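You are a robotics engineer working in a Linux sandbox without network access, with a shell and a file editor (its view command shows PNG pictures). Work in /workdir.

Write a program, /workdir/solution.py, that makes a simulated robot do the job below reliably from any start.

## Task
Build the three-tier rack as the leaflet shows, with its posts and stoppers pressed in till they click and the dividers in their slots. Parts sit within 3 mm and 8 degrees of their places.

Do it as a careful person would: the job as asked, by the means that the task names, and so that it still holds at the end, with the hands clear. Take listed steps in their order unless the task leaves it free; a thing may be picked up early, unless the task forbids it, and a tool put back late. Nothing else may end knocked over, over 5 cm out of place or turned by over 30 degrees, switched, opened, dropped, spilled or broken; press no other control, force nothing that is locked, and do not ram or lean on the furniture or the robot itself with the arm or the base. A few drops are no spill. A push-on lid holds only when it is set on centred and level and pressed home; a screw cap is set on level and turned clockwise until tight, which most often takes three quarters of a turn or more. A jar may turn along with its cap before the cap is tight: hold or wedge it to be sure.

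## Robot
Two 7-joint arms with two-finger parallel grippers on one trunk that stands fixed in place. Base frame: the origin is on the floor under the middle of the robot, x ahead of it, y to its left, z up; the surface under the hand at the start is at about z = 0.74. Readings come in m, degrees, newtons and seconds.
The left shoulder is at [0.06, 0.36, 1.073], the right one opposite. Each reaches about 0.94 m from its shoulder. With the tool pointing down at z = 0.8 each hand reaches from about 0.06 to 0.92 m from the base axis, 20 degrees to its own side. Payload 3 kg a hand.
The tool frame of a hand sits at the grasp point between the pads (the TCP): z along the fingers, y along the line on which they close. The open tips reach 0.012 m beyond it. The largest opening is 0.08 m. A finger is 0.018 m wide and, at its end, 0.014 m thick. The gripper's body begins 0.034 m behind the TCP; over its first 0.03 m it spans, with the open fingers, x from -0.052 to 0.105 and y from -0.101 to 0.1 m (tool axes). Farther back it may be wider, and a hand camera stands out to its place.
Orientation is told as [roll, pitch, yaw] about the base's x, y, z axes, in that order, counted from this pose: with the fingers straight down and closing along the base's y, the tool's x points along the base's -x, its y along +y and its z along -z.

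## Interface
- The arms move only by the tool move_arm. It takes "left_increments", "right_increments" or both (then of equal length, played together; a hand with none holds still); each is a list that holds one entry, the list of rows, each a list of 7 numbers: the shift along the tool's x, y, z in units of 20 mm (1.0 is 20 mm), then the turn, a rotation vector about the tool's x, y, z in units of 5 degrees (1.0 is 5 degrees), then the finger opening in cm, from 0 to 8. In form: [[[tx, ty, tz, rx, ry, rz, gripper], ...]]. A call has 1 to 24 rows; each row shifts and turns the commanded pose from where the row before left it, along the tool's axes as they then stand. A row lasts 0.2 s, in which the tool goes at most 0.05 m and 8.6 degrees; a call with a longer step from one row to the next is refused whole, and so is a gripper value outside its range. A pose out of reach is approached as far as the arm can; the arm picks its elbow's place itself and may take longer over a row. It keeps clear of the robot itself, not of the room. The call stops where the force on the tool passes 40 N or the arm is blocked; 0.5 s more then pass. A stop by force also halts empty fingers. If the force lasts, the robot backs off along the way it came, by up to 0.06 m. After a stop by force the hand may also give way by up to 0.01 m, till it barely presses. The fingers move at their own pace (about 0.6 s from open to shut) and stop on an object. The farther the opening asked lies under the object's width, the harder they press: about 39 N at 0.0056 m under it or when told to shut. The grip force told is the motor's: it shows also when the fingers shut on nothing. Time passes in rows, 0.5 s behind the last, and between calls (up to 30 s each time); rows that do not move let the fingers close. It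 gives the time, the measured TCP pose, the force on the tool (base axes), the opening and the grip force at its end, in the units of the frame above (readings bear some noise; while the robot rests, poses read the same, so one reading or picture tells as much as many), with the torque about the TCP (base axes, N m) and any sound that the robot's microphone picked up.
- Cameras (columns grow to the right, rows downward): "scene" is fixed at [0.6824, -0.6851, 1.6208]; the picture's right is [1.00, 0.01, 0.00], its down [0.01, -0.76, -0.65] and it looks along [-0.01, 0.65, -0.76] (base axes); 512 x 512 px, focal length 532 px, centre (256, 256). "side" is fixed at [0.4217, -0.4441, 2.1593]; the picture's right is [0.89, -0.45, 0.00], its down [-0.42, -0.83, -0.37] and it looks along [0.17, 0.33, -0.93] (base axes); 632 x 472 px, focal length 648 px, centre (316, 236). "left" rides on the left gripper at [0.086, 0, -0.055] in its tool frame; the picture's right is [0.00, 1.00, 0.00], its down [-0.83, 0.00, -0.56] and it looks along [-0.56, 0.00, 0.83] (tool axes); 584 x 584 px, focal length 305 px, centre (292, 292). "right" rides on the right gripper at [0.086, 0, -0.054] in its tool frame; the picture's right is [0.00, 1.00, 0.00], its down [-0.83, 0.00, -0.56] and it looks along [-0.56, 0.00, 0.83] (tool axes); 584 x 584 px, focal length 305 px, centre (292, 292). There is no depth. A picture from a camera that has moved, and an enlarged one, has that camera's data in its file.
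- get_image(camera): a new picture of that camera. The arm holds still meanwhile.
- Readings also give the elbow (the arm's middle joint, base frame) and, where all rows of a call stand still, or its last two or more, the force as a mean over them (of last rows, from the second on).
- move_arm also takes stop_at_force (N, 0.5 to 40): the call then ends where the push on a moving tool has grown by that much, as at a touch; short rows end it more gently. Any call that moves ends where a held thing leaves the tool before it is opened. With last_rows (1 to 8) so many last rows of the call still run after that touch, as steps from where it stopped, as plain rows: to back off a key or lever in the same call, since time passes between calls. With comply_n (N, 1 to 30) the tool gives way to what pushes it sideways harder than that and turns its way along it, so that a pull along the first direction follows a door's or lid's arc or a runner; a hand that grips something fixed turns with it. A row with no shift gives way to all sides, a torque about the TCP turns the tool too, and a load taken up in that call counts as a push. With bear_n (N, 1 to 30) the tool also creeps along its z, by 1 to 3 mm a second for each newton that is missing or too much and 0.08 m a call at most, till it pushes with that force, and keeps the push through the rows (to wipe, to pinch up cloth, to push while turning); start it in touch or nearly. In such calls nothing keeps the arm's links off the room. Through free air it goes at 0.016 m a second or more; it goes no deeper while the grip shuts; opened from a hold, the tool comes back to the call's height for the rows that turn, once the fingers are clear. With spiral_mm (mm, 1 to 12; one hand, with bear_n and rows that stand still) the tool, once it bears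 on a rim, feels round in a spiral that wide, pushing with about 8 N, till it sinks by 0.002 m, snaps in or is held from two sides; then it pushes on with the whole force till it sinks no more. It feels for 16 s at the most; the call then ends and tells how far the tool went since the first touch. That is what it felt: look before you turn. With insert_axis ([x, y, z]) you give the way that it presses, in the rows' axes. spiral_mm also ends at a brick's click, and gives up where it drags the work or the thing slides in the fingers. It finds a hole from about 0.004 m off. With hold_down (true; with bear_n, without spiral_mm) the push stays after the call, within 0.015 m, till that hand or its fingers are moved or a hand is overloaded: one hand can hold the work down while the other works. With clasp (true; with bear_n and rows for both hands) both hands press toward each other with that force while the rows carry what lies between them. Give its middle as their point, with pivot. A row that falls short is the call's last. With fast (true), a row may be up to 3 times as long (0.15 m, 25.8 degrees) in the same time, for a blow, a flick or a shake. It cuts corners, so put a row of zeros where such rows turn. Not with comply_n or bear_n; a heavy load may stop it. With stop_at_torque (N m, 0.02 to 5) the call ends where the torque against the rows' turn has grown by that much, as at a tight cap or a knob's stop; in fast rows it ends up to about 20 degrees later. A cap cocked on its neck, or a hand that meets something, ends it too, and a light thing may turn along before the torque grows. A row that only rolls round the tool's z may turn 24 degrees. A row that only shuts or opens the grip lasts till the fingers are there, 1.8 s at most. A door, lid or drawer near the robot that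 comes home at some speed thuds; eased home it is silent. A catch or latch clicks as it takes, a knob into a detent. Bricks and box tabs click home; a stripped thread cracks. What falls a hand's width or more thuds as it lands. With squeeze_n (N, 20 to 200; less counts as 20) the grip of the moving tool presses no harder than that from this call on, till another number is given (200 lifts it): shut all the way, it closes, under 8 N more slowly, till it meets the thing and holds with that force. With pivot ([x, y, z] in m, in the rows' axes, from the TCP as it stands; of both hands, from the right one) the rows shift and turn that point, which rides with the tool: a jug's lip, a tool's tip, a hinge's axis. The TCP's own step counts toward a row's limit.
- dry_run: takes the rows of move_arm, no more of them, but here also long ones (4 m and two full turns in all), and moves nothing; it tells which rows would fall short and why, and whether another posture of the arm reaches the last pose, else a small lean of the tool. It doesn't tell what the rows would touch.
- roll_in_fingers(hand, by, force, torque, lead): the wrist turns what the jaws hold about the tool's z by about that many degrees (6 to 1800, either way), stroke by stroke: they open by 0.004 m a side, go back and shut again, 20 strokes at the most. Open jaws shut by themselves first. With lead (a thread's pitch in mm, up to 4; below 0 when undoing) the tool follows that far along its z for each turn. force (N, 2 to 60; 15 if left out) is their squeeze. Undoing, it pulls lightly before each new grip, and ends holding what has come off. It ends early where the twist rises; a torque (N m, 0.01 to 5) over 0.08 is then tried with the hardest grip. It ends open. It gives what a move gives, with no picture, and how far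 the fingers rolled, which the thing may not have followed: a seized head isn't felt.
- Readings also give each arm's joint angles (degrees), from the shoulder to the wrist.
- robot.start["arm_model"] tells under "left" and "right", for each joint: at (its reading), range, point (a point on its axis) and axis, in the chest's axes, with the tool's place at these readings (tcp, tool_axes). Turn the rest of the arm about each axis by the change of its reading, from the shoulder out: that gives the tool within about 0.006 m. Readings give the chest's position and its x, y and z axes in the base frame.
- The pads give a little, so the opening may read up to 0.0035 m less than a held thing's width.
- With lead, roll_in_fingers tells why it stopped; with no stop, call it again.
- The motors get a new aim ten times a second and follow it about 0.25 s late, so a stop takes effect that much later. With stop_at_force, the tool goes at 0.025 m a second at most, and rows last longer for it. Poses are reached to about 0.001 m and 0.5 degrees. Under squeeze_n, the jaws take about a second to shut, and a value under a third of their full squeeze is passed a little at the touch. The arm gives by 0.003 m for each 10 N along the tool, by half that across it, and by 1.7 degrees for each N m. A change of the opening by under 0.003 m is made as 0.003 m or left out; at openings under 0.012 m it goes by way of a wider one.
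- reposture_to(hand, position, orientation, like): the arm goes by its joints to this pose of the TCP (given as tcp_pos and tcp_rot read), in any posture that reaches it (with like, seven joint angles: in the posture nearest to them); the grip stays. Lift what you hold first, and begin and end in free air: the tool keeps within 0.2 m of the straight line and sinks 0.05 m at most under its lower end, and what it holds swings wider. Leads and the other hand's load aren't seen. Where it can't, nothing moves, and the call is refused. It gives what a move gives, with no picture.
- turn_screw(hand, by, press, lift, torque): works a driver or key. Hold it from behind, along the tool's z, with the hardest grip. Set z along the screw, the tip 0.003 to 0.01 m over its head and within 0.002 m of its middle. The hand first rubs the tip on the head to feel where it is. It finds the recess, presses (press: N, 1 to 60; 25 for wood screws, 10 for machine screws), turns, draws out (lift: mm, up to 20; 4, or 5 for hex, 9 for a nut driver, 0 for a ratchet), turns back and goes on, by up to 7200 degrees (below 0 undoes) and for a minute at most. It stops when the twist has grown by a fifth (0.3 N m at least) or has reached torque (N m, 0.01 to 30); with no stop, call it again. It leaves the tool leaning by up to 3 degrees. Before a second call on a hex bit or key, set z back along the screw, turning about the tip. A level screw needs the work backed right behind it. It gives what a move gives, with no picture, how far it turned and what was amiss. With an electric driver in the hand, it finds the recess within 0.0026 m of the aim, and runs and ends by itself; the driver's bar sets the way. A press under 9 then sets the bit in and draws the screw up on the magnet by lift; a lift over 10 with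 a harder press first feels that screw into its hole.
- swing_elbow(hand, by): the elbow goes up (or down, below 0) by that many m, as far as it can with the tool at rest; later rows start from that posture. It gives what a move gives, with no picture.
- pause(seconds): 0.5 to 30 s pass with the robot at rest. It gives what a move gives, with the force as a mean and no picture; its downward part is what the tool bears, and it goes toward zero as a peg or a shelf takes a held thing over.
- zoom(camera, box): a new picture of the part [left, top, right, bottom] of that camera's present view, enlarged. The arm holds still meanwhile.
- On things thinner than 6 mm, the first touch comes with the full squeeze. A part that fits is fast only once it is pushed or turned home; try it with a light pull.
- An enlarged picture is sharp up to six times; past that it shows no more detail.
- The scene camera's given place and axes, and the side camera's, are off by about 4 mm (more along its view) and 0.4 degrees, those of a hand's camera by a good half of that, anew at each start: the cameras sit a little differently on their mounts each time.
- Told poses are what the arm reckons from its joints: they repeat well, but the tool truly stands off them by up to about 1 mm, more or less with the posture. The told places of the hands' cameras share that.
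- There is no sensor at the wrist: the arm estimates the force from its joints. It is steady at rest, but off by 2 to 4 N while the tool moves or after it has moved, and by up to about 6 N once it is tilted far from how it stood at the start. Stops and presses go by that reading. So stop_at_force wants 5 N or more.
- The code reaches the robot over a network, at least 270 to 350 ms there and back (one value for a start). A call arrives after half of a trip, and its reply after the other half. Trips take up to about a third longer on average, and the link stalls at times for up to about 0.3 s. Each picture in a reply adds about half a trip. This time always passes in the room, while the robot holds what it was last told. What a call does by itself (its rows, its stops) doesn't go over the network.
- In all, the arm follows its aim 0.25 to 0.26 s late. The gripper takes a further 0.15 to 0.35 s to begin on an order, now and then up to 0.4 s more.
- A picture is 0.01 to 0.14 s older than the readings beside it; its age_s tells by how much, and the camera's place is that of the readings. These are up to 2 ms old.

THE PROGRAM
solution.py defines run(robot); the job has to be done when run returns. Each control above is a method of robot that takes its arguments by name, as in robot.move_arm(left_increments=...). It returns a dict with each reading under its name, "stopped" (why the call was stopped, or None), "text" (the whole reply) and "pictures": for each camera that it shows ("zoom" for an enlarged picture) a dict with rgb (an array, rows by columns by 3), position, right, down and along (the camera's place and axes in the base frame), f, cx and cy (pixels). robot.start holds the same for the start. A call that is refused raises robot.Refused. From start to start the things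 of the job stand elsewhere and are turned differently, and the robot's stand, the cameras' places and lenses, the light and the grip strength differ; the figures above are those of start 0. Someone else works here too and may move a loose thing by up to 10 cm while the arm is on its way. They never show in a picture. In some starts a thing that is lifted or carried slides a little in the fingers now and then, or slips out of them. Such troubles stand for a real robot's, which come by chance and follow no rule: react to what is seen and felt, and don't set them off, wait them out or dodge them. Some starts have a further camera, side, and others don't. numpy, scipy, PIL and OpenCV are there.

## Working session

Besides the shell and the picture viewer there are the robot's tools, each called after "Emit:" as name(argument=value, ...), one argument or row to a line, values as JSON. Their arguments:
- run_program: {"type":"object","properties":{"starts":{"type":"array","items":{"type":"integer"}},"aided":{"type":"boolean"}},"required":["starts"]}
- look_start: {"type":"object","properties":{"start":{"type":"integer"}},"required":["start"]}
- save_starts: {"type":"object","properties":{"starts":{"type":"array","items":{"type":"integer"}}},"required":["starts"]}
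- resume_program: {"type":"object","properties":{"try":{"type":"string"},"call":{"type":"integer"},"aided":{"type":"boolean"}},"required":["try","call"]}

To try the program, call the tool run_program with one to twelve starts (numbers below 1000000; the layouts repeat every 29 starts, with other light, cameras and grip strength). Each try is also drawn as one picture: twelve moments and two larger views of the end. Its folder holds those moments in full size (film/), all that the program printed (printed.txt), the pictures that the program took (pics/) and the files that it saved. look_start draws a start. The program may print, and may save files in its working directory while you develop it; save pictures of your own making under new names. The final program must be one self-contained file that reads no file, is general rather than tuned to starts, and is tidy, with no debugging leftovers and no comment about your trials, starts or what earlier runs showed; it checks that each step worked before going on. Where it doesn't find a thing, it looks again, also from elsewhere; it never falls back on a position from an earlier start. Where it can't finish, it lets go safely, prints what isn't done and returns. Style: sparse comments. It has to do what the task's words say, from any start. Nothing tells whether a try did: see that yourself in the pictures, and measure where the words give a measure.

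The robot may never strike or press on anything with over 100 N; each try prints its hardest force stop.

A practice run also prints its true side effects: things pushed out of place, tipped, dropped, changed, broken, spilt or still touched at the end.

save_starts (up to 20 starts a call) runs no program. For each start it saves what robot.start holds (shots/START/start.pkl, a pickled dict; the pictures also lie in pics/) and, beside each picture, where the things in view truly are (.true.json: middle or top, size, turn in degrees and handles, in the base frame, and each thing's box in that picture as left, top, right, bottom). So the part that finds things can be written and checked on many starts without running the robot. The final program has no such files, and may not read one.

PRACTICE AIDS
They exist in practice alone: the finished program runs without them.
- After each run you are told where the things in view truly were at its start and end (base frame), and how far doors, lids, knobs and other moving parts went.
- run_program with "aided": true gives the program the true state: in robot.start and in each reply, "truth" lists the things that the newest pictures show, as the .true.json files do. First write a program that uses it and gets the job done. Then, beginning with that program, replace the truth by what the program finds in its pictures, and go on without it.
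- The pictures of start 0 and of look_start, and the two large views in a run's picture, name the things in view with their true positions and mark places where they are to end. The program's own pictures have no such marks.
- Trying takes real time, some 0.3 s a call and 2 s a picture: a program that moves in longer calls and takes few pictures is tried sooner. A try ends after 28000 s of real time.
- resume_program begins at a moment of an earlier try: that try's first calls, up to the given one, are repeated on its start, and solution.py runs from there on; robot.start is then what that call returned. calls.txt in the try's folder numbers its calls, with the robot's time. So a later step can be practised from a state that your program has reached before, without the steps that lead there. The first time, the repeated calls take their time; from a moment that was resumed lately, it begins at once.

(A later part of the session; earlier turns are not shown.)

```bash
cd /workdir; cat src/50_planning*
```

```text
BODY = np.vstack([solid.cloud(0.01) for solid in PALM + WRIST[:2]] + [solid.cloud(0.014) for solid in WRIST[2:]])
FINGERS = np.array([solid.cloud(0.003) for solid in fingers(0.0)])
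CLOUDS = {kind: np.vstack([solid.cloud(0.012 if kind == 'tray' else 0.006) for solid in solids])
          for kind, solids in SHAPES.items()}
PITCHES = (0, -12, 12, -22, 22, -30, 30, -38, 38, -45, 45)
SLACK = 5 * MM
LIFT = 0.02
LIKENESS = np.array([20, 20, 20, 0.05, 0, 0.05])


def finger_cloud(opening, stride=1):
    shift = np.multiply.outer(opening, [[0, 0.5, 0]])
    return np.concatenate([FINGERS[0, ::stride] - shift, FINGERS[1, ::stride] + shift], -2)


def hand_cloud(opening, held=None, hold=None):
    return np.vstack([BODY, finger_cloud(opening, 5)] + ([apply(hold, CLOUDS[held.kind])] if held else []))


def carried(stances, cloud):
    tools = frames(stances)
    return cloud @ tools[:, :3, :3].transpose(0, 2, 1) + tools[:, None, :3, 3]


class Room:
    """The heights of everything on the table, grown by several margins. The hand comes and goes from above."""

    def __init__(self, bench, things):
        self.top = bench.heights(things)
        unknown = np.abs(FLOOR[..., 1] - bench.kit.pose[1, 3]) > 0.43 if bench.kit else True
        self.tight = cv2.dilate(self.top, disc(0.002))
        # A fingertip may brush a loose stopper, which gives way.
        fixed = bench.heights([thing for thing in things if thing not in bench.loose('stopper')])
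        self.firm = np.maximum(cv2.dilate(fixed, disc(0.002)), cv2.erode(self.top, disc(0.002)))
        self.snug = cv2.dilate(self.top, disc(0.006))
        self.wide = cv2.dilate(np.maximum(self.top, np.float32(TABLE + 0.1) * unknown), disc(0.018))
        self.broad = cv2.dilate(self.top, np.ones((61, 61), np.uint8))
        self.known = {}

    @staticmethod
    def sunk(level, points):
        return (level[cell_of(points)] - points[..., 2]).max(-1)

    def sift(self, arm, stances, openings, costs, slack):
        """The numbers of the stances that pass a quick test for room, the cheapest first."""
        order = np.argsort(costs)[:np.isfinite(costs).sum()]
        for batch in np.split(order, range(60, len(order), 300)) if len(order) else ():
            tips = carried(stances[batch], finger_cloud(openings[batch], 13))
            depth = np.maximum(self.sunk(self.firm, tips), self.sunk(self.snug, carried(stances[batch], BODY[::9])))
            yield from batch[(depth < slack) & (self.sunk(self.broad, arm.forearm(stances[batch])) < -0.07)]

    def crowding(self, stance, opening):
        """How far the hand has to be raised from a stance so as not to touch, and how cramped it then is."""
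        key = (opening, *np.rint(stance * (1e4, 1e4, 1e4, 5, 5, 5)))
            tips, body = carried(stance, finger_cloud(opening))[0], carried(stance, BODY)[0]
            rise = max(self.sunk(self.firm, tips) + 0.8 * MM, self.sunk(self.snug, body) + 3 * MM, 0)
            self.known[key] = rise, (300 * rise + 2 * (self.sunk(self.tight, tips) > rise)
                                     + 0.4 * ramp(self.sunk(self.snug, tips) - rise, 0, 0.006)
                                     + 0.8 * ramp(self.sunk(self.wide, body) - rise, -0.012, 0.02))

    def in_sight(self, camera, point):
        line = point + unit(camera - point) * np.arange(0.03, np.linalg.norm(camera - point), 0.005)[:, None]
        return self.sunk(self.tight, line) < 0

    def route(self, arm, start, goal, cloud, level=False):
        """The corners of a path that goes up, across within reach, and down."""
        path = paced([start, goal], 0.01, 3)
        if len(path) <= 3:
            return [path]
        along = np.linspace(0, 1, len(path))
        if not level:
            path[:, 5] *= 1 - ramp(abs(goal[3] - start[3]), 40, 120) * np.minimum(1.3 * np.sin(np.pi * along), 1)
        low, free = path[:, 2].copy(), ramp(np.minimum(along, 1 - along) * len(path), 0, 4)
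        gaps = np.abs(along[:, None] - along) * len(path)
        for _ in range(4):
            stretch, roll, bend, *_ = arm.posture(path)
            # A straight wrist could flip over, so the hand points more nearly down there.
            straight = np.maximum(ramp(bend, 16, 8), ramp(roll, 100, 130)) * (not level)
            path[:, 5] *= 1 - 0.5 * np.max(straight - 0.12 * gaps, axis=1) * free
            excess = np.max(np.maximum(stretch - 0.695, 0) - 0.004 * gaps, axis=1) * free
            path[:, :2] -= 1.1 * excess[:, None] * unit(path[:, :2] - arm.shoulder[:2])
            need = path[:, 2] + np.maximum(self.sunk(self.wide, carried(path, cloud)) + LIFT,
                                           self.sunk(self.broad, arm.forearm(path)) + 0.08)
            need = np.maximum(np.max(need - 0.012 * np.maximum(gaps - 2, 0), axis=1), low)
            path[:, 2] = np.minimum(np.maximum.accumulate(need), np.maximum.accumulate(need[::-1])[::-1])
        return [np.array([start, path[0]]), path, np.array([path[-1], goal])]


def sweep(legs, step):
    """Rows' stances along the legs of a route, which keep its corners."""
    pieces = [paced(leg, step)[1:] for leg in legs if np.abs(leg[-1] - leg[0]).max() > 1e-5]
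    return np.vstack([legs[0][:1], *pieces, legs[-1][-1:]])


def backed(stance, distance):
    """A stance drawn back along the fingers."""
    return stance - np.pad(distance * frames(stance)[0, :3, 2], (0, 3))


def pinches(frame, points, opening, pitches=PITCHES):
    """Grips that close along a frame's y at these points of it (mm, with a cost), either way round."""
    for (*point, cost), turn, pitch in itertools.product(points, (0, 180), pitches):
        yield stance_of(frame @ frames([*np.multiply(point, MM), turn, 0, pitch])[0], 0.0), opening, cost


def fan(thing, points, yaws, opening):
    """Grips on a round part at these points and yaws at every pitch, with the fingertips above its underside."""
    for ((x, y, z), cost), yaw, pitch in itertools.product(points, yaws, PITCHES):
        tips = 0.012 * np.cos(pitch * DEG) + 0.009 * abs(np.sin(pitch * DEG))
        rise = 0 if thing.upright else max(tips + 1.6 * MM - RADIUS[thing.kind], 0)
        yield np.array([x, y, z + rise, yaw, 0, pitch]), opening, cost


def grips(thing):
    """Ways to take hold of a thing that leave it as it lies: the stance, the opening and a cost."""
    if thing.kind == 'tray':
        for turn, wall, cost in ((0, 61.5, 0), (180, 61.5, 0), (90, 91.5, 0.4), (270, 91.5, 0.4)):
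            yield from pinches(thing.pose @ flat(0, 0, 0, turn), [(0, wall, 30, cost)], 0.022)
    elif thing.kind == 'divider':
        yield from pinches(thing.pose, [(x, 0, 32, abs(x) / 40) for x in range(-30, 31, 15)], 0.02)
    else:
        heights = {('post', True): ((69, 0), (74, 0.3)), ('post', False): ((62, 0), (50, 0.3), (72, 0.4), (40, 1)),
                   ('stopper', True): ((28, 0), (31, 0.5)),
                   ('stopper', False): ((24, 0), (27, 0.15), (29, 0.4), (31, 0.8))}[thing.kind, thing.upright]
        bearing = heading(thing.pose[:3, 2])
        yield from fan(thing, [(apply(thing.pose, UP * height * MM), cost) for height, cost in heights],
                       range(0, 360, 15) if thing.upright else (bearing, bearing + 180), 2 * RADIUS[thing.kind] + 0.014)


def seizes(thing):
    """Grips on a part that only have to get it off its place. A stopper may turn between the pads."""
    if thing.upright or thing.kind == 'tray':
        yield from grips(thing)
    elif thing.kind == 'divider':
        face = thing.pose @ pose(0.02 * UP, spin([-np.sign(thing.pose[2, 1]) * 90 * DEG, 0, 0]))
        points = [(side * x, 0, 7, abs(x - 35) / 20) for side in (-1, 1) for x in (25, 35, 45)]
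        for opening, cost in ((0.054, 0), (0.046, 1)):
            for stance, _, extra in pinches(face, points, opening, (0, -12, 12)):
                yield stance, opening, cost + extra + abs(stance[5]) / 12
    else:
        middle, bearing = thing.middle, heading(thing.pose[:3, 2])
        offsets = (-0.005, 0, 0.005) if thing.kind == 'stopper' else np.arange(-0.04, 0.041, 0.01)
        for turn in range(0, 360, 15 if thing.kind == 'stopper' else 180):
            frame = flat(*middle, bearing + turn)
            slope = (frame[:3, 0] @ thing.pose[:3, 2]) * thing.pose[2, 2]
            across = apply(inverse(frame) @ thing.pose, CLOUDS[thing.kind])[:, 1]
            awkward = 1.5 * abs(np.sin(2 * turn * DEG)) + 0.5 * abs(np.sin(turn * DEG))
            for play, cost in ((0.011, awkward), (0.005, awkward + 0.5)):
                points = [(apply(frame, (x, (across.min() + across.max()) / 2, slope * x)),
                           cost + 0.6 * abs(x) / offsets[-1]) for x in offsets]
                yield from fan(thing, points, [bearing + turn], np.ptp(across) + play)


def squared(thing, yaw):
    """The pose that a round part takes when the pads turn it square to them."""
    if thing.upright:
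        return thing.pose @ flat(0, 0, 0, yaw - heading(thing.pose[:3, 0]))
    bearing = heading(-thing.pose[:3, 2])
    return lying(thing.kind, thing.middle, bearing + wrap(yaw - bearing, 180), lean(thing.pose)).pose


def alike(kind, goal, cost=0.0):
    """Goals that look the same as this one."""
    return [(goal @ flat(0, 0, 0, turn), cost) for turn in (range(0, 360, 15) if kind in RADIUS else (0, 180))]


def setting(arm, hold, opening, goals, room, yaw, limit=np.inf, slack=0.0):
    """The cost, stance and goal of the best way to set down what is held like this."""
    targets, costs = (np.array(values) for values in zip(*goals))
    stances = arm.unwound(stance_of(targets @ inverse(hold), 0.0))
    costs = costs + arm.strain(stances, 0.06) + np.abs(stances[:, 3] - yaw) / 300
    best = limit, None, None
    for k in room.sift(arm, stances, np.full(len(goals), opening), np.where(costs < limit, costs, np.inf), slack):
        if costs[k] >= best[0]:
            break
        rise, cost = room.crowding(stances[k], opening)
        if rise <= slack and costs[k] + cost + 1000 * rise < best[0]:
            best = costs[k] + cost + 1000 * rise, stances[k], targets[k]
    return best


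@dataclass
class Plan:
    cost: float
    arm: Arm
    thing: Thing
    ways: object
    pick: np.ndarray
    opening: float
    goals: list


def planned(arm, thing, ways, goals, before, after, near=None, limit=np.inf, extra=0.0):
    """The best of these ways for an arm to take a thing in one room, and to set it at one of the goals in another."""
    picks, openings, costs = (np.array(values) for values in zip(*ways(thing)))
    picks = arm.unwound(picks)
    costs = costs + extra + arm.strain(picks, 0.1 if thing.kind == 'post' else 0.05)
    if near is not None:
        costs = costs + np.minimum(np.abs(picks - near) @ LIKENESS, 1.5)
    for failed in thing.failed:
        costs = costs + 3 * ramp(np.abs(picks - failed) @ LIKENESS, 2, 0)
    best, least = None, min(cost for _, cost in goals) if goals else 0
    for k in before.sift(arm, picks, openings, costs, SLACK):
        if costs[k] + least >= limit:
            break
        rise, cost = before.crowding(picks[k], openings[k])
        pick, cost = raised(picks[k], rise), costs[k] + cost if rise < SLACK else np.inf
        if goals and cost + least < limit:
            turns = thing.kind in RADIUS and (thing.upright or abs(wrap(pick[3] - heading(thing.pose[:3, 2]), 180)) < 50)
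            hold = inverse(frames(pick)[0]) @ (squared(thing, pick[3]) if turns else thing.pose)
            rest, place, _ = setting(arm, hold, openings[k], goals, after, pick[3], limit - cost)
            cost = np.inf if place is None else cost + rest
        if cost < limit:
            best, limit = Plan(cost, arm, thing, ways, pick, openings[k], goals), cost
    return best


def handover(giver, goals, room):
    """How a divider held by its edges can pass to the other hand: both stances, and its pose in that hand."""
    taker, body = giver.other, PALM + WRIST + fingers(0.056)
    reach = np.vstack([hand_cloud(0.02) - UP * back for back in (0, 0.02, 0.05)])
    holds = []
    for hold in (giver.hold, giver.hold @ pose(0.04 * UP, DOWN)):
        for stance, opening, cost in grips(Thing('divider', 'yellow', np.eye(4))):
            grip = frames(stance)[0]
            points = apply(hold @ grip, reach)
            gap = min((points @ solid.planes[:, :3].T + solid.planes[:, 3]).max(1).min() for solid in body)
            if gap > 5 * MM:
                cost += setting(taker, inverse(grip), opening, goals, room, 0.0)[0] + 2 * ramp(gap, 0.015, 0.005)
                holds.append((hold @ grip, inverse(grip), cost))
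    best, limit = None, np.inf
    for x, z, yaw, roll in itertools.product((0.5, 0.58), (1.0, 1.15) * bool(holds), range(0, 360, 30), (-45, 45)):
        mine = giver.unwound(np.array([x, 0, z, yaw, roll, 0.0]))
        tools = frames(mine)[0] @ np.array([entry[0] for entry in holds])
        stances = taker.unwound(stance_of(tools, 0.0))
        costs = giver.strain(mine) + taker.strain(stances) + [entry[2] for entry in holds] + 2 * z
        costs[tools[:, 2, 2] > -0.4] = np.inf
        k = np.argmin(costs)
        if costs[k] < limit:
            hands = [apply(tool, hand_cloud(0.06)) for tool in (frames(mine)[0], tools[k])]
            apart = np.linalg.norm(giver.forearm(mine)[0][:, None] - taker.forearm(stances[k])[0], axis=2).min()
            if (apart > 0.22 and giver.sign * (hands[0][:, 1].mean() - hands[1][:, 1].mean()) > 0.05
                    and room.sunk(room.wide, np.vstack(hands)) < -2 * LIFT):
                best, limit = (mine, stances[k], holds[k][1]), costs[k]
    note('   handover', len(holds), round(float(limit), 2), best and (st(best[0]), st(best[1]), twist(best[2])))  #D
    return best
```

```bash
cd /workdir; sed -n 1,345p src/60_job.py
```

```text
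PEGS = [flat(x, y, TRAY_HEIGHT - PEG) for x, y in SOCKETS]
SEATS = {'divider': [flat(x, 0, 0.004, 90) for x in SLOTS], 'post': PEGS, 'stopper': PEGS, 'tray': [flat(0, 0, TIER)]}
STEPS = [('divider', 'lavender'), ('post', 'lavender'), ('tray', 'lavender'), ('post', 'pink'), ('tray', 'pink'),
         ('divider', 'teal'), ('stopper', 'teal')]
DEPTH = {'divider': 0.036, 'post': PEG, 'stopper': PEG, 'tray': 0.012}
WIDTH = {'divider': (0.002, 0.007), 'post': (0.014, 0.021), 'stopper': (0.014, 0.046), 'tray': (0.0012, 0.008)}
VIEWS = [(0, -15), (90, 0), (170, 25)]
PECKS = MM * np.array([(0, 0), (0, 1), (0, -1), (0, 0), (1, 0), (-1, 0), (0, 0), (0, 2), (0, -2)])


class GiveUp(Exception):
    """The job cannot be finished."""


class Worker:
    """Moves the arms about the bench, and takes, sets down and fits single parts."""

    def __init__(self, robot):
        self.arms = self.left, self.right = Arm(robot, 'left'), Arm(robot, 'right')
        self.left.other, self.right.other = self.right, self.left
        self.bench = Bench()

    def room(self, without=None):
        gone = [part for thing in (without, self.left.held, self.right.held) if thing for part in self.bench.stack(thing)]
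        return Room(self.bench, [thing for thing in self.bench.things if thing not in gone])

    def way(self, arm, goal, room):
        """The stances up and across to above the goal, and those down to it."""
        level = arm.held is not None and arm.held.kind == 'tray'
        legs = room.route(arm, arm.stance, goal, hand_cloud(arm.opening, arm.held, arm.hold), level)
        parts = [legs[:-1], legs[-1:]] if len(legs) > 1 and legs[-1][0, 2] > goal[2] + 0.04 else [legs]
        return [sweep(part, 0.03 if arm.held else 0.045) for part in parts]

    def fly(self, arm, way):
        arm.glide(way[0])
        arm.raise_elbow(0.1 if arm.miss(arm.parked) < 0.02 and not arm.held else 0.008)
        for path in way[1:]:
            arm.go(np.vstack([arm.stance, path[1:]]))

    def park(self, arm):
        arm.untangle()
        if arm.miss(arm.parked) > 0.02:
            self.fly(arm, self.way(arm, arm.parked, self.room()))

    def travel(self, arm, goal):
        arm.untangle()
        way = self.way(arm, goal, self.room())
        if arm.gap(np.vstack(way)) < 0.02:
            self.park(arm.other)
        self.fly(arm, way)
        if arm.miss(goal) > 0.01:
            raise Trouble(f'the {arm.side} arm falls short')

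    def look(self, arm, point, turn, pitch, distance=0.27):
        room, cloud = self.room(), hand_cloud(0.08)
        stance = arm.aimed(point, -arm.sign * turn, pitch, distance, 22)
        stance[2] = max(stance[2], 0.94)
        for _ in range(100):
            stretch, roll, bend = (value[0] for value in arm.posture(stance)[:3])
            if not 0.38 < stretch < 0.685:
                stance[:2] += 0.005 * np.sign(0.5 - stretch) * unit(stance[:2] - arm.shoulder[:2])
            elif bend < 14 or roll > 100:
                stance[5] *= 0.9
            elif (room.sunk(room.wide, apply(frames(stance)[0], cloud)) > -LIFT
                  or room.sunk(room.broad, arm.forearm(stance)[0]) > -0.08):
                stance[2] += 0.01
        arm.opening = 0.08
        self.travel(arm, stance)
        return arm.shot()

    def look_round(self, x, y):
        arm = min((arm for arm in self.arms if not arm.held), key=lambda arm: abs(y - arm.shoulder[1]))
        height = max(self.room().top[cell_of(np.array([x, y]))], BOARD)
        return [self.look(arm, (x, y, height), *view) for view in VIEWS]

    def survey(self):
        if RESUME and self.bench.things: return  #D
        bench = self.bench = Bench()
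        shots = []
        for x, y in ((0.56, 0.23), (0.66, 0.34), (0.5, 0.14)):
            for arm in self.arms:
                self.travel(arm, np.array([x, arm.sign * y - 0.03, 1.1, 0, 0, 0]))
                shots.append(arm.shot())
            bench.find_trays(shots, 0.15)
            if not bench.missing('tray'):
                break
        else:
            raise Trouble('a tray is not to be seen')
        trays = sorted(bench.things, key=lambda tray: -tray.middle[1])
        for arm, tray in ((self.left, trays[0]), (self.right, trays[2])):
            shots += [self.look(arm, tray.middle - (0.04, 0, 0), *view) for view in VIEWS]
        shots.append(self.look(self.right, trays[1].middle, 170, 25, 0.33))
        drifts = {shot: spread(0.5, 0.04) for shot in shots}
        fit(shots, bench.scene, [resting(thing) for thing in bench.things], (8, 4, 2), drifts, spread(2.5, 0.25))
        bench.find_standing(shots)
        bench.find_kit()
        if bench.kit is None:
            raise Trouble('the posts and dividers are not to be seen')
        fit(shots, bench.scene, [resting(thing) for thing in bench.things], (4, 2), drifts, spread(2.5, 0.25))
        bench.find_leaflet(shots)
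        bench.find_table(shots)
        bench.find_stoppers(shots)
        note_bench(bench)  #D
        self.search(bench.doubts)

    def search(self, spots):
        """Looks round these spots, and then over the whole table, till every part is found."""
        bench, shots, visited = self.bench, [], []
        spots = list(spots) + [apply(bench.kit.pose, (x, y, 0))[:2] for x in (0.06, 0.24) for y in (0.25, -0.25)]
        while spots and len(visited) < 9 and any(bench.missing(kind) for kind in COUNTS):
            spot = spots.pop(0)
            if all(np.linalg.norm(np.subtract(spot, other)) > 0.06 for other in visited):
                note('search', np.array(spot), {kind: bench.missing(kind) for kind in COUNTS})  #D
                visited.append(spot)
                shots += self.look_round(*spot)
                dump(f'search{_LOG["pic"]:03d}_{len(visited)}', self, shots[-3:])  #D
                bench.doubts = []
                known = list(bench.things)  #D
                bench.find_trays(shots)
                bench.find_strays(shots)
                bench.find_stoppers(shots)
                note_picture('search', shots[-3:], [t for t in bench.things if t not in known], bench.scene)  #D
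                for t in bench.things: note('   found', t, t.middle, 'lean', round(lean(t.pose))) if t not in known else None  #D
                spots = bench.doubts[:len(visited) % 2] + spots

    def review(self):
        """Checks from above that the loose things are where they were, and looks for those that are not."""
        bench, spots = self.bench, []
        shots = [self.look(self.left if y > 0 else self.right, apply(bench.kit.pose, (0.1, y, 0)), *view, 0.33)
                 for y in (0.25, -0.25, -0.01) for view in VIEWS[:2]]
        note_picture('review', shots[::2], bench.things, bench.scene)  #D
        for thing in [thing for kind in COUNTS for thing in bench.loose(kind)]:
            shown = sum(len(shot.outline(thing, bench.scene)[0]) for shot in shots)
            if shown > 30 and not bench.confirm(shots, thing):
                spots.append(thing.middle[:2])
                if bench.load(thing):
                    self.find_rack(thing)
                else:
                    bench.things.remove(thing)
        self.search(spots)

    def find_rack(self, tier):
        tier = max((part for part in self.bench.stack(tier) if part.kind == 'tray'), key=lambda part: part.pose[2, 3])
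        self.bench.find_rack(self.look_round(*tier.middle[:2]), tier)

    def lose(self, thing):
        for part in self.bench.stack(thing):
            self.bench.things.remove(part)
        self.search([thing.middle[:2]])

    def confirm(self, arm, thing):
        shot = arm.shot()
        there = self.bench.confirm([shot], thing)
        note_picture(f'at_{thing.kind}', [shot], [thing], self.bench.scene)  #D
        if not there:
            if self.bench.load(thing):
                self.find_rack(thing)
            else:
                self.lose(thing)
            raise Trouble(f'the {thing} is not where it was')

    def choose(self, things, ways, goals, before=None, after=None):
        """The best plan for taking one of these things to one of these goals, if there is any."""
        before, best = before or self.room(), None
        for thing in things:
            later = after or (self.room(thing) if thing.kind == 'tray' else before)
            for arm in self.arms:
                extra = 0.0
                if thing.kind == 'post' and thing.upright:
                    # Posts beside the rack go first. The right arm reaches only the nearest ones, which are kept for it.
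                    extra = (4 * ramp(self.bench.from_rack(thing), 0.05, 0.08) + (arm is self.right)
                             + 20 * max(arm.sign * (other.middle - thing.middle)[1] for other in things))
                best = planned(arm, thing, ways, goals, before, later, None, best.cost if best else np.inf, extra) or best
        return best

    def pick(self, plan):
        arm, thing = plan.arm, plan.thing
        note(f'pick {thing} at', thing.middle, arm.side, f'cost {plan.cost:.2f}', st(plan.pick))  #D
        above = 0.06 if thing.kind == 'tray' else 0.045
        for _ in range(3):
            arm.opening = 0.05 if thing.upright and thing.kind not in RADIUS else 0.08
            self.travel(arm, self.hover(arm, plan.pick, above))
            self.confirm(arm, thing)
            plan = planned(arm, thing, plan.ways, plan.goals, self.room(), self.room(thing), plan.pick)
            if plan is None:
                raise Trouble(f'the {thing} does not lie as it seemed')
            if arm.miss(self.hover(arm, plan.pick, above)) < 0.015:
                break
        note('   grip', st(plan.pick), f'{plan.opening:.3f} cost {plan.cost:.2f}')  #D
        thing.failed.append(plan.pick)
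        arm.opening = plan.opening
        self.travel(arm, raised(arm.stance, -0.003))
        self.travel(arm, raised(plan.pick, above - 0.003))
        arm.settle(raised(plan.pick, above - 0.012))
        if arm.line(plan.pick, 0.005, stop_at_force=10) and arm.miss(plan.pick) > 4 * MM:
            raise Trouble(f'the fingers met something on the way to the {thing}')
        edgewise = thing.kind == 'divider' and not thing.upright
        if edgewise:
            arm.lower(0.003, 6, 0.001)
            arm.ease()
        arm.grip(0.0)
        narrowest, widest = (0.033, 0.043) if edgewise else WIDTH[thing.kind]
        if not narrowest < arm.width < widest:
            raise Trouble(f'the fingers missed the {thing}')
        thing.failed.clear()
        arm.origin = thing.pose
        aside = apply(inverse(arm.tool), plan.pick[:3]) * (1, 0, 1)
        if thing.kind in RADIUS and arm.width < 0.024:
            thing.pose = squared(thing, plan.pick[3])
        self.bench.move(thing, arm.tool @ pose(aside) @ inverse(frames(plan.pick)[0]) @ thing.pose)
        arm.take(thing, plan.opening)
        arm.go(paced([arm.stance, raised(arm.stance, 0.03)], 0.008))
        return arm

    def hover(self, arm, pick, height):
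        """The stance above a grip at which the fingers can stand open."""
        room = self.room()
        tips = apply(frames(pick)[0], finger_cloud(arm.opening))
        return raised(pick, max(height, room.sunk(room.snug, tips) + 0.005))

    def watch(self, arm, point):
        """Brings the free hand to where its camera sees the other hand's work from the side."""
        helper, room = arm.other, self.room()
        helper.opening = 0.08
        stances = [helper.aimed(point, yaw, slope - 56, distance) for yaw in range(0, 360, 15)
                   for slope in (20, 30, 40) for distance in (0.26, 0.32, 0.4)]
        stances = np.vstack([helper.stance, helper.unwound(np.array(stances))])
        cameras = frames(stances) @ helper.mount
        sight = point - cameras[:, :3, 3]
        distance = np.linalg.norm(sight, axis=1)
        costs = (0.5 * helper.strain(stances) + 4 * distance + 4 * (1 - np.abs(unit(sight) @ arm.tool[:3, 1]))
                 + np.minimum(np.abs(stances - helper.stance) @ LIKENESS / 6, 0.5)
                 + 5 * arm.hides(point + 0.012 * np.vstack([np.eye(3), -np.eye(3)]), cameras[:, :3, 3]))
        costs[(unit(sight) * cameras[:, :3, 2]).sum(1) < 0.95] = np.inf
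        for k in np.argsort(costs)[:np.isfinite(costs).sum()]:
            if (helper.gap(stances[k]) > 0.03 and room.in_sight(cameras[k, :3, 3], point)
                    and room.sunk(room.wide, apply(frames(stances[k])[0], hand_cloud(0.08))) < -LIFT
                    and room.sunk(room.broad, helper.forearm(stances[k])[0]) < -0.08):
                way = self.way(helper, stances[k], room)
                if helper.gap(np.vstack(way)) > 0.01:
                    note(f'   watch {k} cost {costs[k]:.2f}', st(stances[k]))  #D
                    if k:
                        self.fly(helper, way)
                    return True
        note('   no watch')  #D
        return False

    def inspect(self, arm, tier, point, watched):
        """Measures how the held part lies in the fingers, and where the tier stands."""
        thing, bench = arm.held, self.bench
        shots = [arm.shot()]
        if watched:
            shots.append(arm.other.shot(point, 0.16 if thing.kind in RADIUS else 0.3))
        play = spread((4, 0.2, 4), (0.1, 8, 0.1)) if thing.kind == 'divider' else spread((4, 0.6, 4), (1.5, 8, 1.5))
        groups = [Loose([thing], arm.tool, play),
                  Loose(bench.stack(tier), tier.pose, spread((4, 4, 0), (0, 0, 2)))]
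        former = tier.pose
        before = thing.pose  #D
        dump(f'insp{_LOG["pic"] + 1:03d}', self, shots)  #D
        drifts = {shot: spread(1.5, 0.2) for shot in shots}
        quality = fit(shots, bench.scene, groups, (10, 6, 3, 2, 2), drifts, faint=True)
        note('   inspect', [(str(t), q[0], round(q[1], 2)) for t, q in quality.items()][:2], 'held', twist(inverse(arm.tool) @ thing.pose @ inverse(before) @ arm.tool), 'tier', twist(inverse(former) @ tier.pose), 'drift', *[twist(sh.drift) for sh in shots])  #D
        note_picture(f'insp_{thing.kind}', shots, list(quality), bench.scene, True)  #D
        if quality[tier][1] < 0.35:
            bench.move(tier, former)
            self.find_rack(tier)
            raise Trouble(f'the {tier} is not where it was')
        if quality[thing][1] < 0.25:
            raise Trouble(f'the {thing} does not lie in the fingers as expected')
        arm.take(thing, arm.clearance)

    def aim(self, arm, goals):
        cost, stance, goal = setting(arm, arm.hold, arm.clearance, goals, self.room(), arm.stance[3], slack=SLACK)
        if goal is None:
            raise Trouble(f'the {arm.held} cannot be set down as it is held')
        note('   aim', st(stance), round(cost, 1))  #D
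        return stance, goal

    def lay(self, arm, goals):
        """Sets the held part down on the table."""
        thing = arm.held
        stance, goal = self.aim(arm, goals)
        self.travel(arm, raised(stance, 0.025))
        arm.settle(raised(stance, 0.018))
        arm.line(raised(stance, -0.003), 0.003, stop_at_force=7)
        arm.ease()
        arm.release(arm.clearance)
        self.bench.move(thing, goal)
        arm.go(paced([arm.stance, raised(arm.stance, 0.035)], 0.01))
        self.travel(arm, raised(stance, 0.05))
        arm.opening = 0.08
        self.travel(arm, raised(stance, 0.06))
        self.confirm(arm, thing)

    def pass_over(self, giver, goals):
        """The other hand takes a divider by its faces from the hand that holds it by its edges."""
        taker, thing = giver.other, giver.held
        meeting = handover(giver, goals, self.room())
        if meeting is None:
            raise Trouble('the divider cannot be passed to the other hand')
        mine, its, hold = meeting
        self.park(taker)
        self.travel(giver, mine)
        taker.opening = 0.05
        self.fly(taker, self.way(taker, backed(its, 0.16), self.room()))
        taker.settle(backed(its, 0.05))
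        thing.pose = giver.tool @ inverse(frames(mine)[0]) @ frames(its)[0] @ hold
        shots = [taker.shot(), giver.shot()]
        group = Loose([thing], giver.tool, spread((4, 1, 3), (3, 6, 2)))
        before = thing.pose  #D
        share = fit(shots, self.bench.scene, [group], (8, 4, 2), {shot: spread(1, 0.2) for shot in shots})[thing][1]
        note('   pass', round(share, 2), twist(inverse(before) @ thing.pose))  #D
        note_picture('pass', shots, [thing], self.bench.scene)  #D
        giver.take(thing, 0.056)
        its = stance_of(thing.pose @ inverse(hold), its[3])
        taker.opening = 0.02
        try:
            taker.settle(backed(its, 0.03))
            if share < 0.3 or taker.line(its, 0.005, stop_at_force=10) and taker.miss(its) > 4 * MM:
                raise Trouble('the other hand does not get to the divider')
            giver.held = None
            taker.grip(0.0)
            if WIDTH['divider'][0] < taker.width < WIDTH['divider'][1]:
                taker.take(thing, 0.02)
                taker.origin = giver.origin
                giver.release(0.056)
            else:
                taker.release(0.02)
                giver.held = thing
                raise Trouble('the other hand missed the divider')
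        finally:
            free = giver if taker.held or taker.dropped else taker
            free.line(backed(free.stance, 0.16))
            self.park(free)
        return taker

    def place(self, arm, goals, tier):
        """Fits the held part to its seat on a tier of the rack."""
        thing = arm.held
        first, goal = self.aim(arm, goals)
        seat, depth = inverse(tier.pose) @ goal, DEPTH[thing.kind]

        def stance(height, offset=(0, 0)):
```

```bash
cd /workdir; sed -n 346,680p src/60_job.py
```

```text
            return stance_of(tier.pose @ seat @ pose((*offset, height)) @ inverse(arm.hold), first[3])

        def height():
            return thing.pose[2, 3] - (tier.pose @ seat)[2, 3]

        self.travel(arm, stance(depth + LIFT))
        point = goal[:3, 3] + UP * (depth + LIFT)
        watched = self.watch(arm, point)
        for offset in PECKS:
            for _ in range(0 if offset.any() else 3):
                if arm.miss(stance(depth + LIFT)) > 5 * MM:
                    arm.settle(stance(depth + LIFT))
                self.inspect(arm, tier, point, watched)
                if arm.miss(stance(depth + LIFT)) < 5 * MM:
                    break
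            arm.settle(stance(depth + 0.005, offset))
            arm.line(stance(-0.005, offset), 0.0025, stop_at_force=7)
            note(f'   down to {height() * 1000:.1f} mm, aside', mm(thing.pose[:2, 3] - (tier.pose @ seat)[:2, 3]))  #D
            if arm.clicked or height() < 3.5 * MM:
                break
            arm.go(paced([arm.stance, raised(arm.stance, depth + 0.007 - height())], 0.008))
        else:
            raise Trouble(f'the {thing} does not go into its place')
        if thing.kind in RADIUS:
            for force in (16, 24, 32):
                if not arm.clicked:
                    arm.lower(0.004 + force * 0.6 * MM, force, 0.0012)
            note(f'   pressed to {height() * 1000:.1f} mm, clicked', arm.clicked)  #D
            if not arm.clicked:
                raise Trouble(f'the {thing} does not click')
        arm.ease()
        arm.release(arm.clearance)
        thing.pose, thing.tray = tier.pose @ seat, tier
        arm.go(paced([arm.stance, raised(arm.stance, 0.045)], 0.012))
        if thing.kind not in RADIUS:
            shots = [arm.shot()] + ([arm.other.shot(point, 0.3)] if watched else [])
            if not self.seated(shots, thing) and not self.seated(self.look_round(*thing.middle[:2]), thing):
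                self.lose(thing)
                raise Trouble(f'the {thing} does not sit in its place')

    def seated(self, shots, thing):
        """Whether the pictures show a part on its seat."""
        tier, seat, middle = thing.tray, thing.pose, thing.middle
        groups = [Loose([thing], seat, spread(3, 3)), Loose([tier], tier.pose, spread(0, 0))]
        drifts = {shot: spread(3, 0.3) for shot in shots}
        seen, share = fit(shots, self.bench.scene, groups, (9, 5, 3, 2), drifts, faint=True)[thing]
        note('   seated', thing, seen, round(share, 2), twist(inverse(seat) @ thing.pose))  #D
        note_picture(f'done_{thing.kind}', shots, [thing, tier], self.bench.scene, True)  #D
        shift, turn = np.linalg.norm(thing.middle - middle), Rotation.from_matrix(thing.pose[:3, :3] @ seat[:3, :3].T)
        thing.pose = seat
        return seen > 10 and share > 0.4 and shift < 2.6 * MM and turn.magnitude() < 2.7 * DEG


class Job(Worker):
    """Decides what goes where and when."""

    site = None

    def effort(self, frame):
        """How hard the sockets of a base standing here are to reach, infinite unless all are over the board."""
        sockets = apply(frame, [seat[:3, 3] for seat in PEGS])[:, :2]
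        if lean(frame) > 2 or frame[2, 3] > BOARD + 4 * MM or any(self.bench.ground(x, y) != BOARD for x, y in sockets):
            return np.inf
        reach = np.min([np.linalg.norm(sockets - arm.shoulder[:2], axis=1) for arm in self.arms], axis=0)
        return ((np.maximum(reach - 0.76, 0) / 0.08) ** 2).sum()

    def covered(self, frame):
        local = [apply(inverse(frame), stopper.middle) for stopper in self.bench.loose('stopper')]
        return [stopper for stopper, (x, y, _) in zip(self.bench.loose('stopper'), local)
                if abs(x) < 0.135 and abs(y) < 0.105]

    def toil(self, stopper, room=None):
        """How hard a stopper is to take."""
        plan = self.choose([stopper], seizes, None, room)
        return plan.cost if plan else np.inf

    def places(self, room, xs, ys, yaws):
        """Those of these places on the board where the base has room, each with its effort."""
        for x, y, yaw in itertools.product(xs, ys, yaws):
            frame = self.bench.kit.pose @ flat(x, y, 0, yaw)
            outline = apply(frame, CLOUDS['tray']) * (1, 1, 0) + UP * BOARD
            if room.sunk(room.snug, outline) < MM and np.isfinite(self.effort(frame)):
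                yield self.effort(frame) + (room.sunk(room.wide, outline) > 0.02), frame

    def choose_site(self):
        """Where the rack is within reach and clear of the stoppers that cannot be taken yet."""
        bench = self.bench
        base, stoppers = bench.tray(TRAYS[0]), bench.loose('stopper')
        room = Room(bench, [thing for thing in bench.things if thing not in bench.stack(base) + stoppers])
        stuck = {stopper: 2 if np.isfinite(self.toil(stopper, self.room(base))) else 8
                 for stopper in stoppers if np.isinf(self.toil(stopper))}
        sites = [(effort + 1.5 + 0.7 * len(self.covered(frame)), frame)
                 for effort, frame in self.places(room, (0.1125, 0.125, 0.14, 0.16), np.arange(-8, 9, 2) / 100, [90])]
        best = np.inf, base.pose
        for cost, frame in sorted(sites + [(self.effort(base.pose), base.pose)], key=lambda site: site[0]):
            if cost < best[0]:
                cost += 3 * abs(apply(inverse(bench.kit.pose), frame[:3, 3])[1])
                cost += sum(worth for stopper, worth in stuck.items()
                            if np.isinf(self.toil(stopper, self.finished(frame, [stopper]))))
                best = min(best, (cost, frame), key=lambda site: site[0])
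        note('site', round(self.effort(base.pose), 2), list(stuck.values()), round(best[0], 2), best[1][:2, 3])  #D
        return best[1]

    def finished(self, site, parts):
        """The room as it will be when only these parts are left to fit."""
        top = site @ flat(0, 0, 2 * TIER)
        rack = [Thing('tray', '', top)] + [Thing('divider', '', top @ seat) for seat in SEATS['divider']]
        return Room(self.bench, rack + parts)

    def spots(self, thing, later):
        """Level places where a small part may lie from now on, the roomiest first."""
        top, kit = np.maximum(self.room(thing).top, later.top), self.bench.kit.pose
        size = 0.02 if thing.kind == 'stopper' else 0.04
        even = (cv2.dilate(top, disc(size + 0.002)) - top < MM) & (top - cv2.erode(top, disc(0.7 * size)) < MM)
        even &= (top < HOLDER + MM) & (cv2.erode(self.bench.bare.astype(np.uint8), disc(0.014)) > 0)
        grid = np.array(list(itertools.product(np.arange(-0.06, 0.23, 0.005), np.arange(-0.35, 0.355, 0.005), [0])))
        holes = POST_HOLES + STOPPER_HOLES + [(x + along, y) for x, y in DIVIDER_HOLES for along in np.arange(-6, 7) / 100]
        solid = np.linalg.norm(grid[:, None, :2] - np.array(holes), axis=2).min(1) > 0.021
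        spots = apply(kit, grid[solid])
        spots[:, 2] = top[cell_of(spots)]
        spots = spots[even[cell_of(spots)]]
        around = sum(cv2.blur(top, (size, size)) for size in (41, 161))[cell_of(spots)] - 1.5 * spots[:, 2]
        chosen = []
        for spot in spots[np.argsort(around + 0.1 * spots[:, 0])]:
            if all(np.linalg.norm(spot - other) > 0.06 for other in chosen):
                chosen.append(spot)
        return [spot + UP * (RADIUS.get(thing.kind, 0) + MM) for spot in chosen[:14]]

    def relay(self, things, sockets, later, below=np.inf):
        """Lays one of these round parts where it goes better to one of the sockets, if that can be done."""
        kind, goals = things[0].kind, []
        if self.choose(things, seizes, None) is None:
            return False
        for spot, bearing in itertools.product(self.spots(things[0], later), range(-20, 340, 90)):
            ghost = [lying(kind, spot, bearing)]
            onward = self.choose(ghost, grips, sockets, later, later)
            cost = min(onward.cost, 7) if onward else 8 if self.choose(ghost, seizes, None, later) else np.inf
            goals += [(lying(kind, spot, bearing + turn).pose, 2 * cost + abs(turn) / 60)
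                      for turn in (-30, 0, 30) if cost < below]
        goals += [(pose(4 * MM * UP) @ goal, cost + 3) for goal, cost in goals]
        plan = self.choose(things, seizes, goals) if goals else None
        note('relay', kind, len(goals), sorted(round(float(c) / 2, 1) for _, c in goals[1::3])[:8], plan and round(plan.cost, 1))  #D
        if plan:
            self.lay(self.pick(plan), goals)
        return plan is not None

    def clear_stoppers(self):
        """Moves away the stoppers that the rack would make hard to take. Gives those that have to go but cannot."""
        stoppers, stuck = self.bench.loose('stopper'), []
        sockets = [goal for seat in PEGS for goal in alike('stopper', self.site @ flat(0, 0, 2 * TIER) @ seat)]
        for stopper in stoppers:
            later = self.toil(stopper, self.finished(self.site, stoppers))
            needed = np.isinf(later) or self.off_site() and stopper in self.covered(self.site)
            if needed or later > 2.5 and self.toil(stopper) < later - 1:
                others = [other for other in stoppers if other is not stopper]
                if not self.relay([stopper], sockets, self.finished(self.site, others)) and needed:
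                    stuck.append(stopper)
        return stuck

    def off_site(self):
        shift = inverse(self.site) @ self.bench.tray(TRAYS[0]).pose
        return np.linalg.norm(shift[:3, 3]) > 0.008 or abs(wrap(heading(shift[:3, 0]), 180)) > 4

    def move_base(self, goals):
        plan = self.choose([self.bench.tray(TRAYS[0])], grips, goals) if goals else None
        if plan:
            self.lay(self.pick(plan), goals)
        return plan is not None

    def make_way(self, stopper):
        """Sets the base aside if it is what keeps the hands from a stopper."""
        bench = self.bench
        base, goals = bench.tray(TRAYS[0]), []
        if np.isfinite(self.toil(stopper)) or np.isinf(self.toil(stopper, self.room(base))):
            return False
        places = self.places(self.room(base), np.arange(0.1, 0.21, 0.0125), np.arange(-12, 13, 2) / 100, (0, 45, 90, 135))
        places = [(2 + effort / 10, frame) for effort, frame in places] + [(0, self.site)] * (not self.covered(self.site))
        others = [thing for thing in bench.things if thing not in bench.stack(base)]
        for cost, frame in places:
            cost += self.toil(stopper, Room(bench, others + [Thing('tray', '', frame)]))
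            goals += alike('tray', frame, cost) if np.isfinite(cost) else []
        note('make way', len(places), len(goals))  #D
        return self.move_base(goals)

    def set_base(self):
        self.site = self.choose_site()
        for _ in range(5):
            stuck = self.clear_stoppers()
            if not any(np.isfinite(self.toil(stopper)) or self.make_way(stopper) for stopper in stuck):
                break
        if self.off_site() and not self.covered(self.site):
            self.move_base(alike('tray', self.site))

    def open_seats(self, kind, tier):
        """The poses of the seats that are still empty, the farthest first."""
        seats = [tier.pose @ seat for seat in SEATS[kind]]
        filled = [part.pose[:3, 3] for part in self.bench.load(tier)]
        seats = [seat for seat in seats if all(np.linalg.norm(place - seat[:3, 3]) > 0.01 for place in filled)]
        return sorted(seats, key=lambda seat: -np.linalg.norm(seat[:3, 3] - self.left.shoulder))

    def fetch(self, kind, tier, goals):
        """Takes up a part in such a way that it can go to one of the goals."""
        things = self.bench.loose(kind)
        if kind == 'tray':
            things = [thing for thing in things if TRAYS.index(thing.colour) == TRAYS.index(tier.colour) + 1]
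        if not things:
            self.search([])
            raise Trouble(f'a {kind} is not to be found')
        fallen = [thing for thing in things if not thing.upright and kind != 'stopper']
        plan = self.choose(fallen, seizes, None) if kind == 'divider' else None
        if plan:
            return self.pick(plan)
        # The dividers next to the rack go first, as it will soon stand in their way.
        nearest = [min(things, key=self.bench.from_rack)] * (kind == 'divider')
        for group in (fallen, nearest, things):
            group = [thing for thing in group if thing.upright or kind != 'divider']
            for _ in range(4 * bool(group)):
                plan = self.choose(group, grips, goals)
                loose = [thing for thing in group if kind in RADIUS and not (plan and thing.upright)]
                if plan and (plan.cost < 4.5 or plan.thing.upright) or not loose:
                    break
                later = self.room(loose[0] if len(loose) == 1 else None)
                if not self.relay(loose, goals, later, plan.cost - 1 if plan else np.inf):
                    break
            else:
                plan = self.choose(group, grips, goals)
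            if plan:
                return self.pick(plan)
        raise Trouble(f'no {kind} can be brought to its place')

    def fill(self, kind, colour):
        """Fits one more part of a kind to the tier of this colour."""
        bench = self.bench
        base, tier = bench.tray(TRAYS[0]), bench.tray(colour)
        if tier is None or base is None:
            self.search([])
            raise Trouble(f'the {colour} tray is not to be found')
        arm = next((arm for arm in self.arms if arm.held), None)
        if not arm or arm.held is base or arm.held.kind != kind:
            if arm:
                self.put_back(arm)
            if not bench.load(base):
                self.set_base()
            self.site, arm = base.pose, None
            if kind != 'stopper':
                self.clear_stoppers()
        seats = self.open_seats(kind, tier)
        note('STEP', kind, colour, seats[0][:3, 3])  #D
        order = {'post': 10, 'divider': 2}.get(kind, 0)
        goals = [goal for k, seat in enumerate(seats) for goal in alike(kind, seat, order * k)]
        arm = arm or self.fetch(kind, tier, goals)
        if kind == 'divider' and arm.width > 0.02:
            arm = self.pass_over(arm, goals)
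        self.place(arm, goals, tier)

    def put_back(self, arm):
        """Sets the held part down where it came from, in its holder, or else on a free spot."""
        thing = arm.held
        goals = [(arm.origin, 0.0)]
        goals += [goal for hole in self.bench.free_holes(thing.kind) for goal in alike(thing.kind, hole, 2)]
        lowest = thing.middle[2] - apply(thing.pose, CLOUDS[thing.kind])[:, 2].min() - RADIUS.get(thing.kind, 0)
        goals += [(pose(spot + UP * lowest - thing.middle) @ thing.pose, 20) for spot in self.spots(thing, self.room())]
        self.lay(arm, goals)

    def recover(self, afresh):
        """Lifts the hands clear and finds what was dropped. Afresh, it also empties them and checks the table."""
        for arm in self.arms:
            if not arm.held and arm.opening < 0.01:
                arm.release(min(max(arm.clearance, arm.width + 0.012), 0.08))
            room = self.room()
            depth = room.sunk(room.wide, apply(arm.tool, hand_cloud(arm.opening, arm.held, arm.hold))) + LIFT
            if depth > 0:
                arm.follow(paced([arm.stance, raised(arm.stance, min(depth, 0.04))], 0.01))
        for arm in self.arms:
            thing, arm.dropped = arm.dropped, None
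            if thing:
                self.lose(thing)
            if arm.held and afresh:
                self.put_back(arm)
        if afresh and self.bench.kit:
            self.review()

    def persist(self, step, *arguments):
        for attempt in range(9):
            try:
                if attempt:
                    self.recover(attempt % 3 == 0)
                return step(*arguments)
            except Trouble as trouble:
                reason = trouble
                print(f'Trying again, as {trouble}.')
                note('TROUBLE', trouble)  #D
        raise GiveUp(reason)

    def unfinished(self):
        return [(kind, colour) for kind, colour in STEPS
                if self.bench.tray(colour) is None or self.open_seats(kind, self.bench.tray(colour))]

    def build(self):
        self.persist(self.survey)
        for _ in range(40):
            if not self.unfinished():
                return
            dump(f'job{self.left.time:04.0f}', self)  #D
            self.persist(self.fill, *self.unfinished()[0])
        raise GiveUp('the parts do not stay in place')

    def withdraw(self):
        """Sets down whatever is still held, and takes the hands away."""
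        for arm, attempt in itertools.product(self.arms, range(3)):
            try:
                if arm.held and attempt < 2:
                    self.put_back(arm)
                elif arm.held:
                    arm.lower(arm.stance[2] - TABLE, 7, 0.005)
                if arm.opening < 0.01:
                    arm.release(min(arm.width + 0.012, 0.08))
                self.park(arm)
            except Trouble as trouble:
                print(f'While clearing up, {trouble}.')


def run(robot):
    #F job = Job(robot)
    job = resumed(robot) or Job(robot)  #D
    try:
        job.build()
        print('The rack is built.')
    except GiveUp as reason:
        missing = ', '.join(f'a {kind} on the {colour} tray' for kind, colour in job.unfinished())
        print(f'The rack is not finished, as {reason}. Still missing: {missing}.')
        note('GIVEUP', reason)  #D
    job.withdraw()
```

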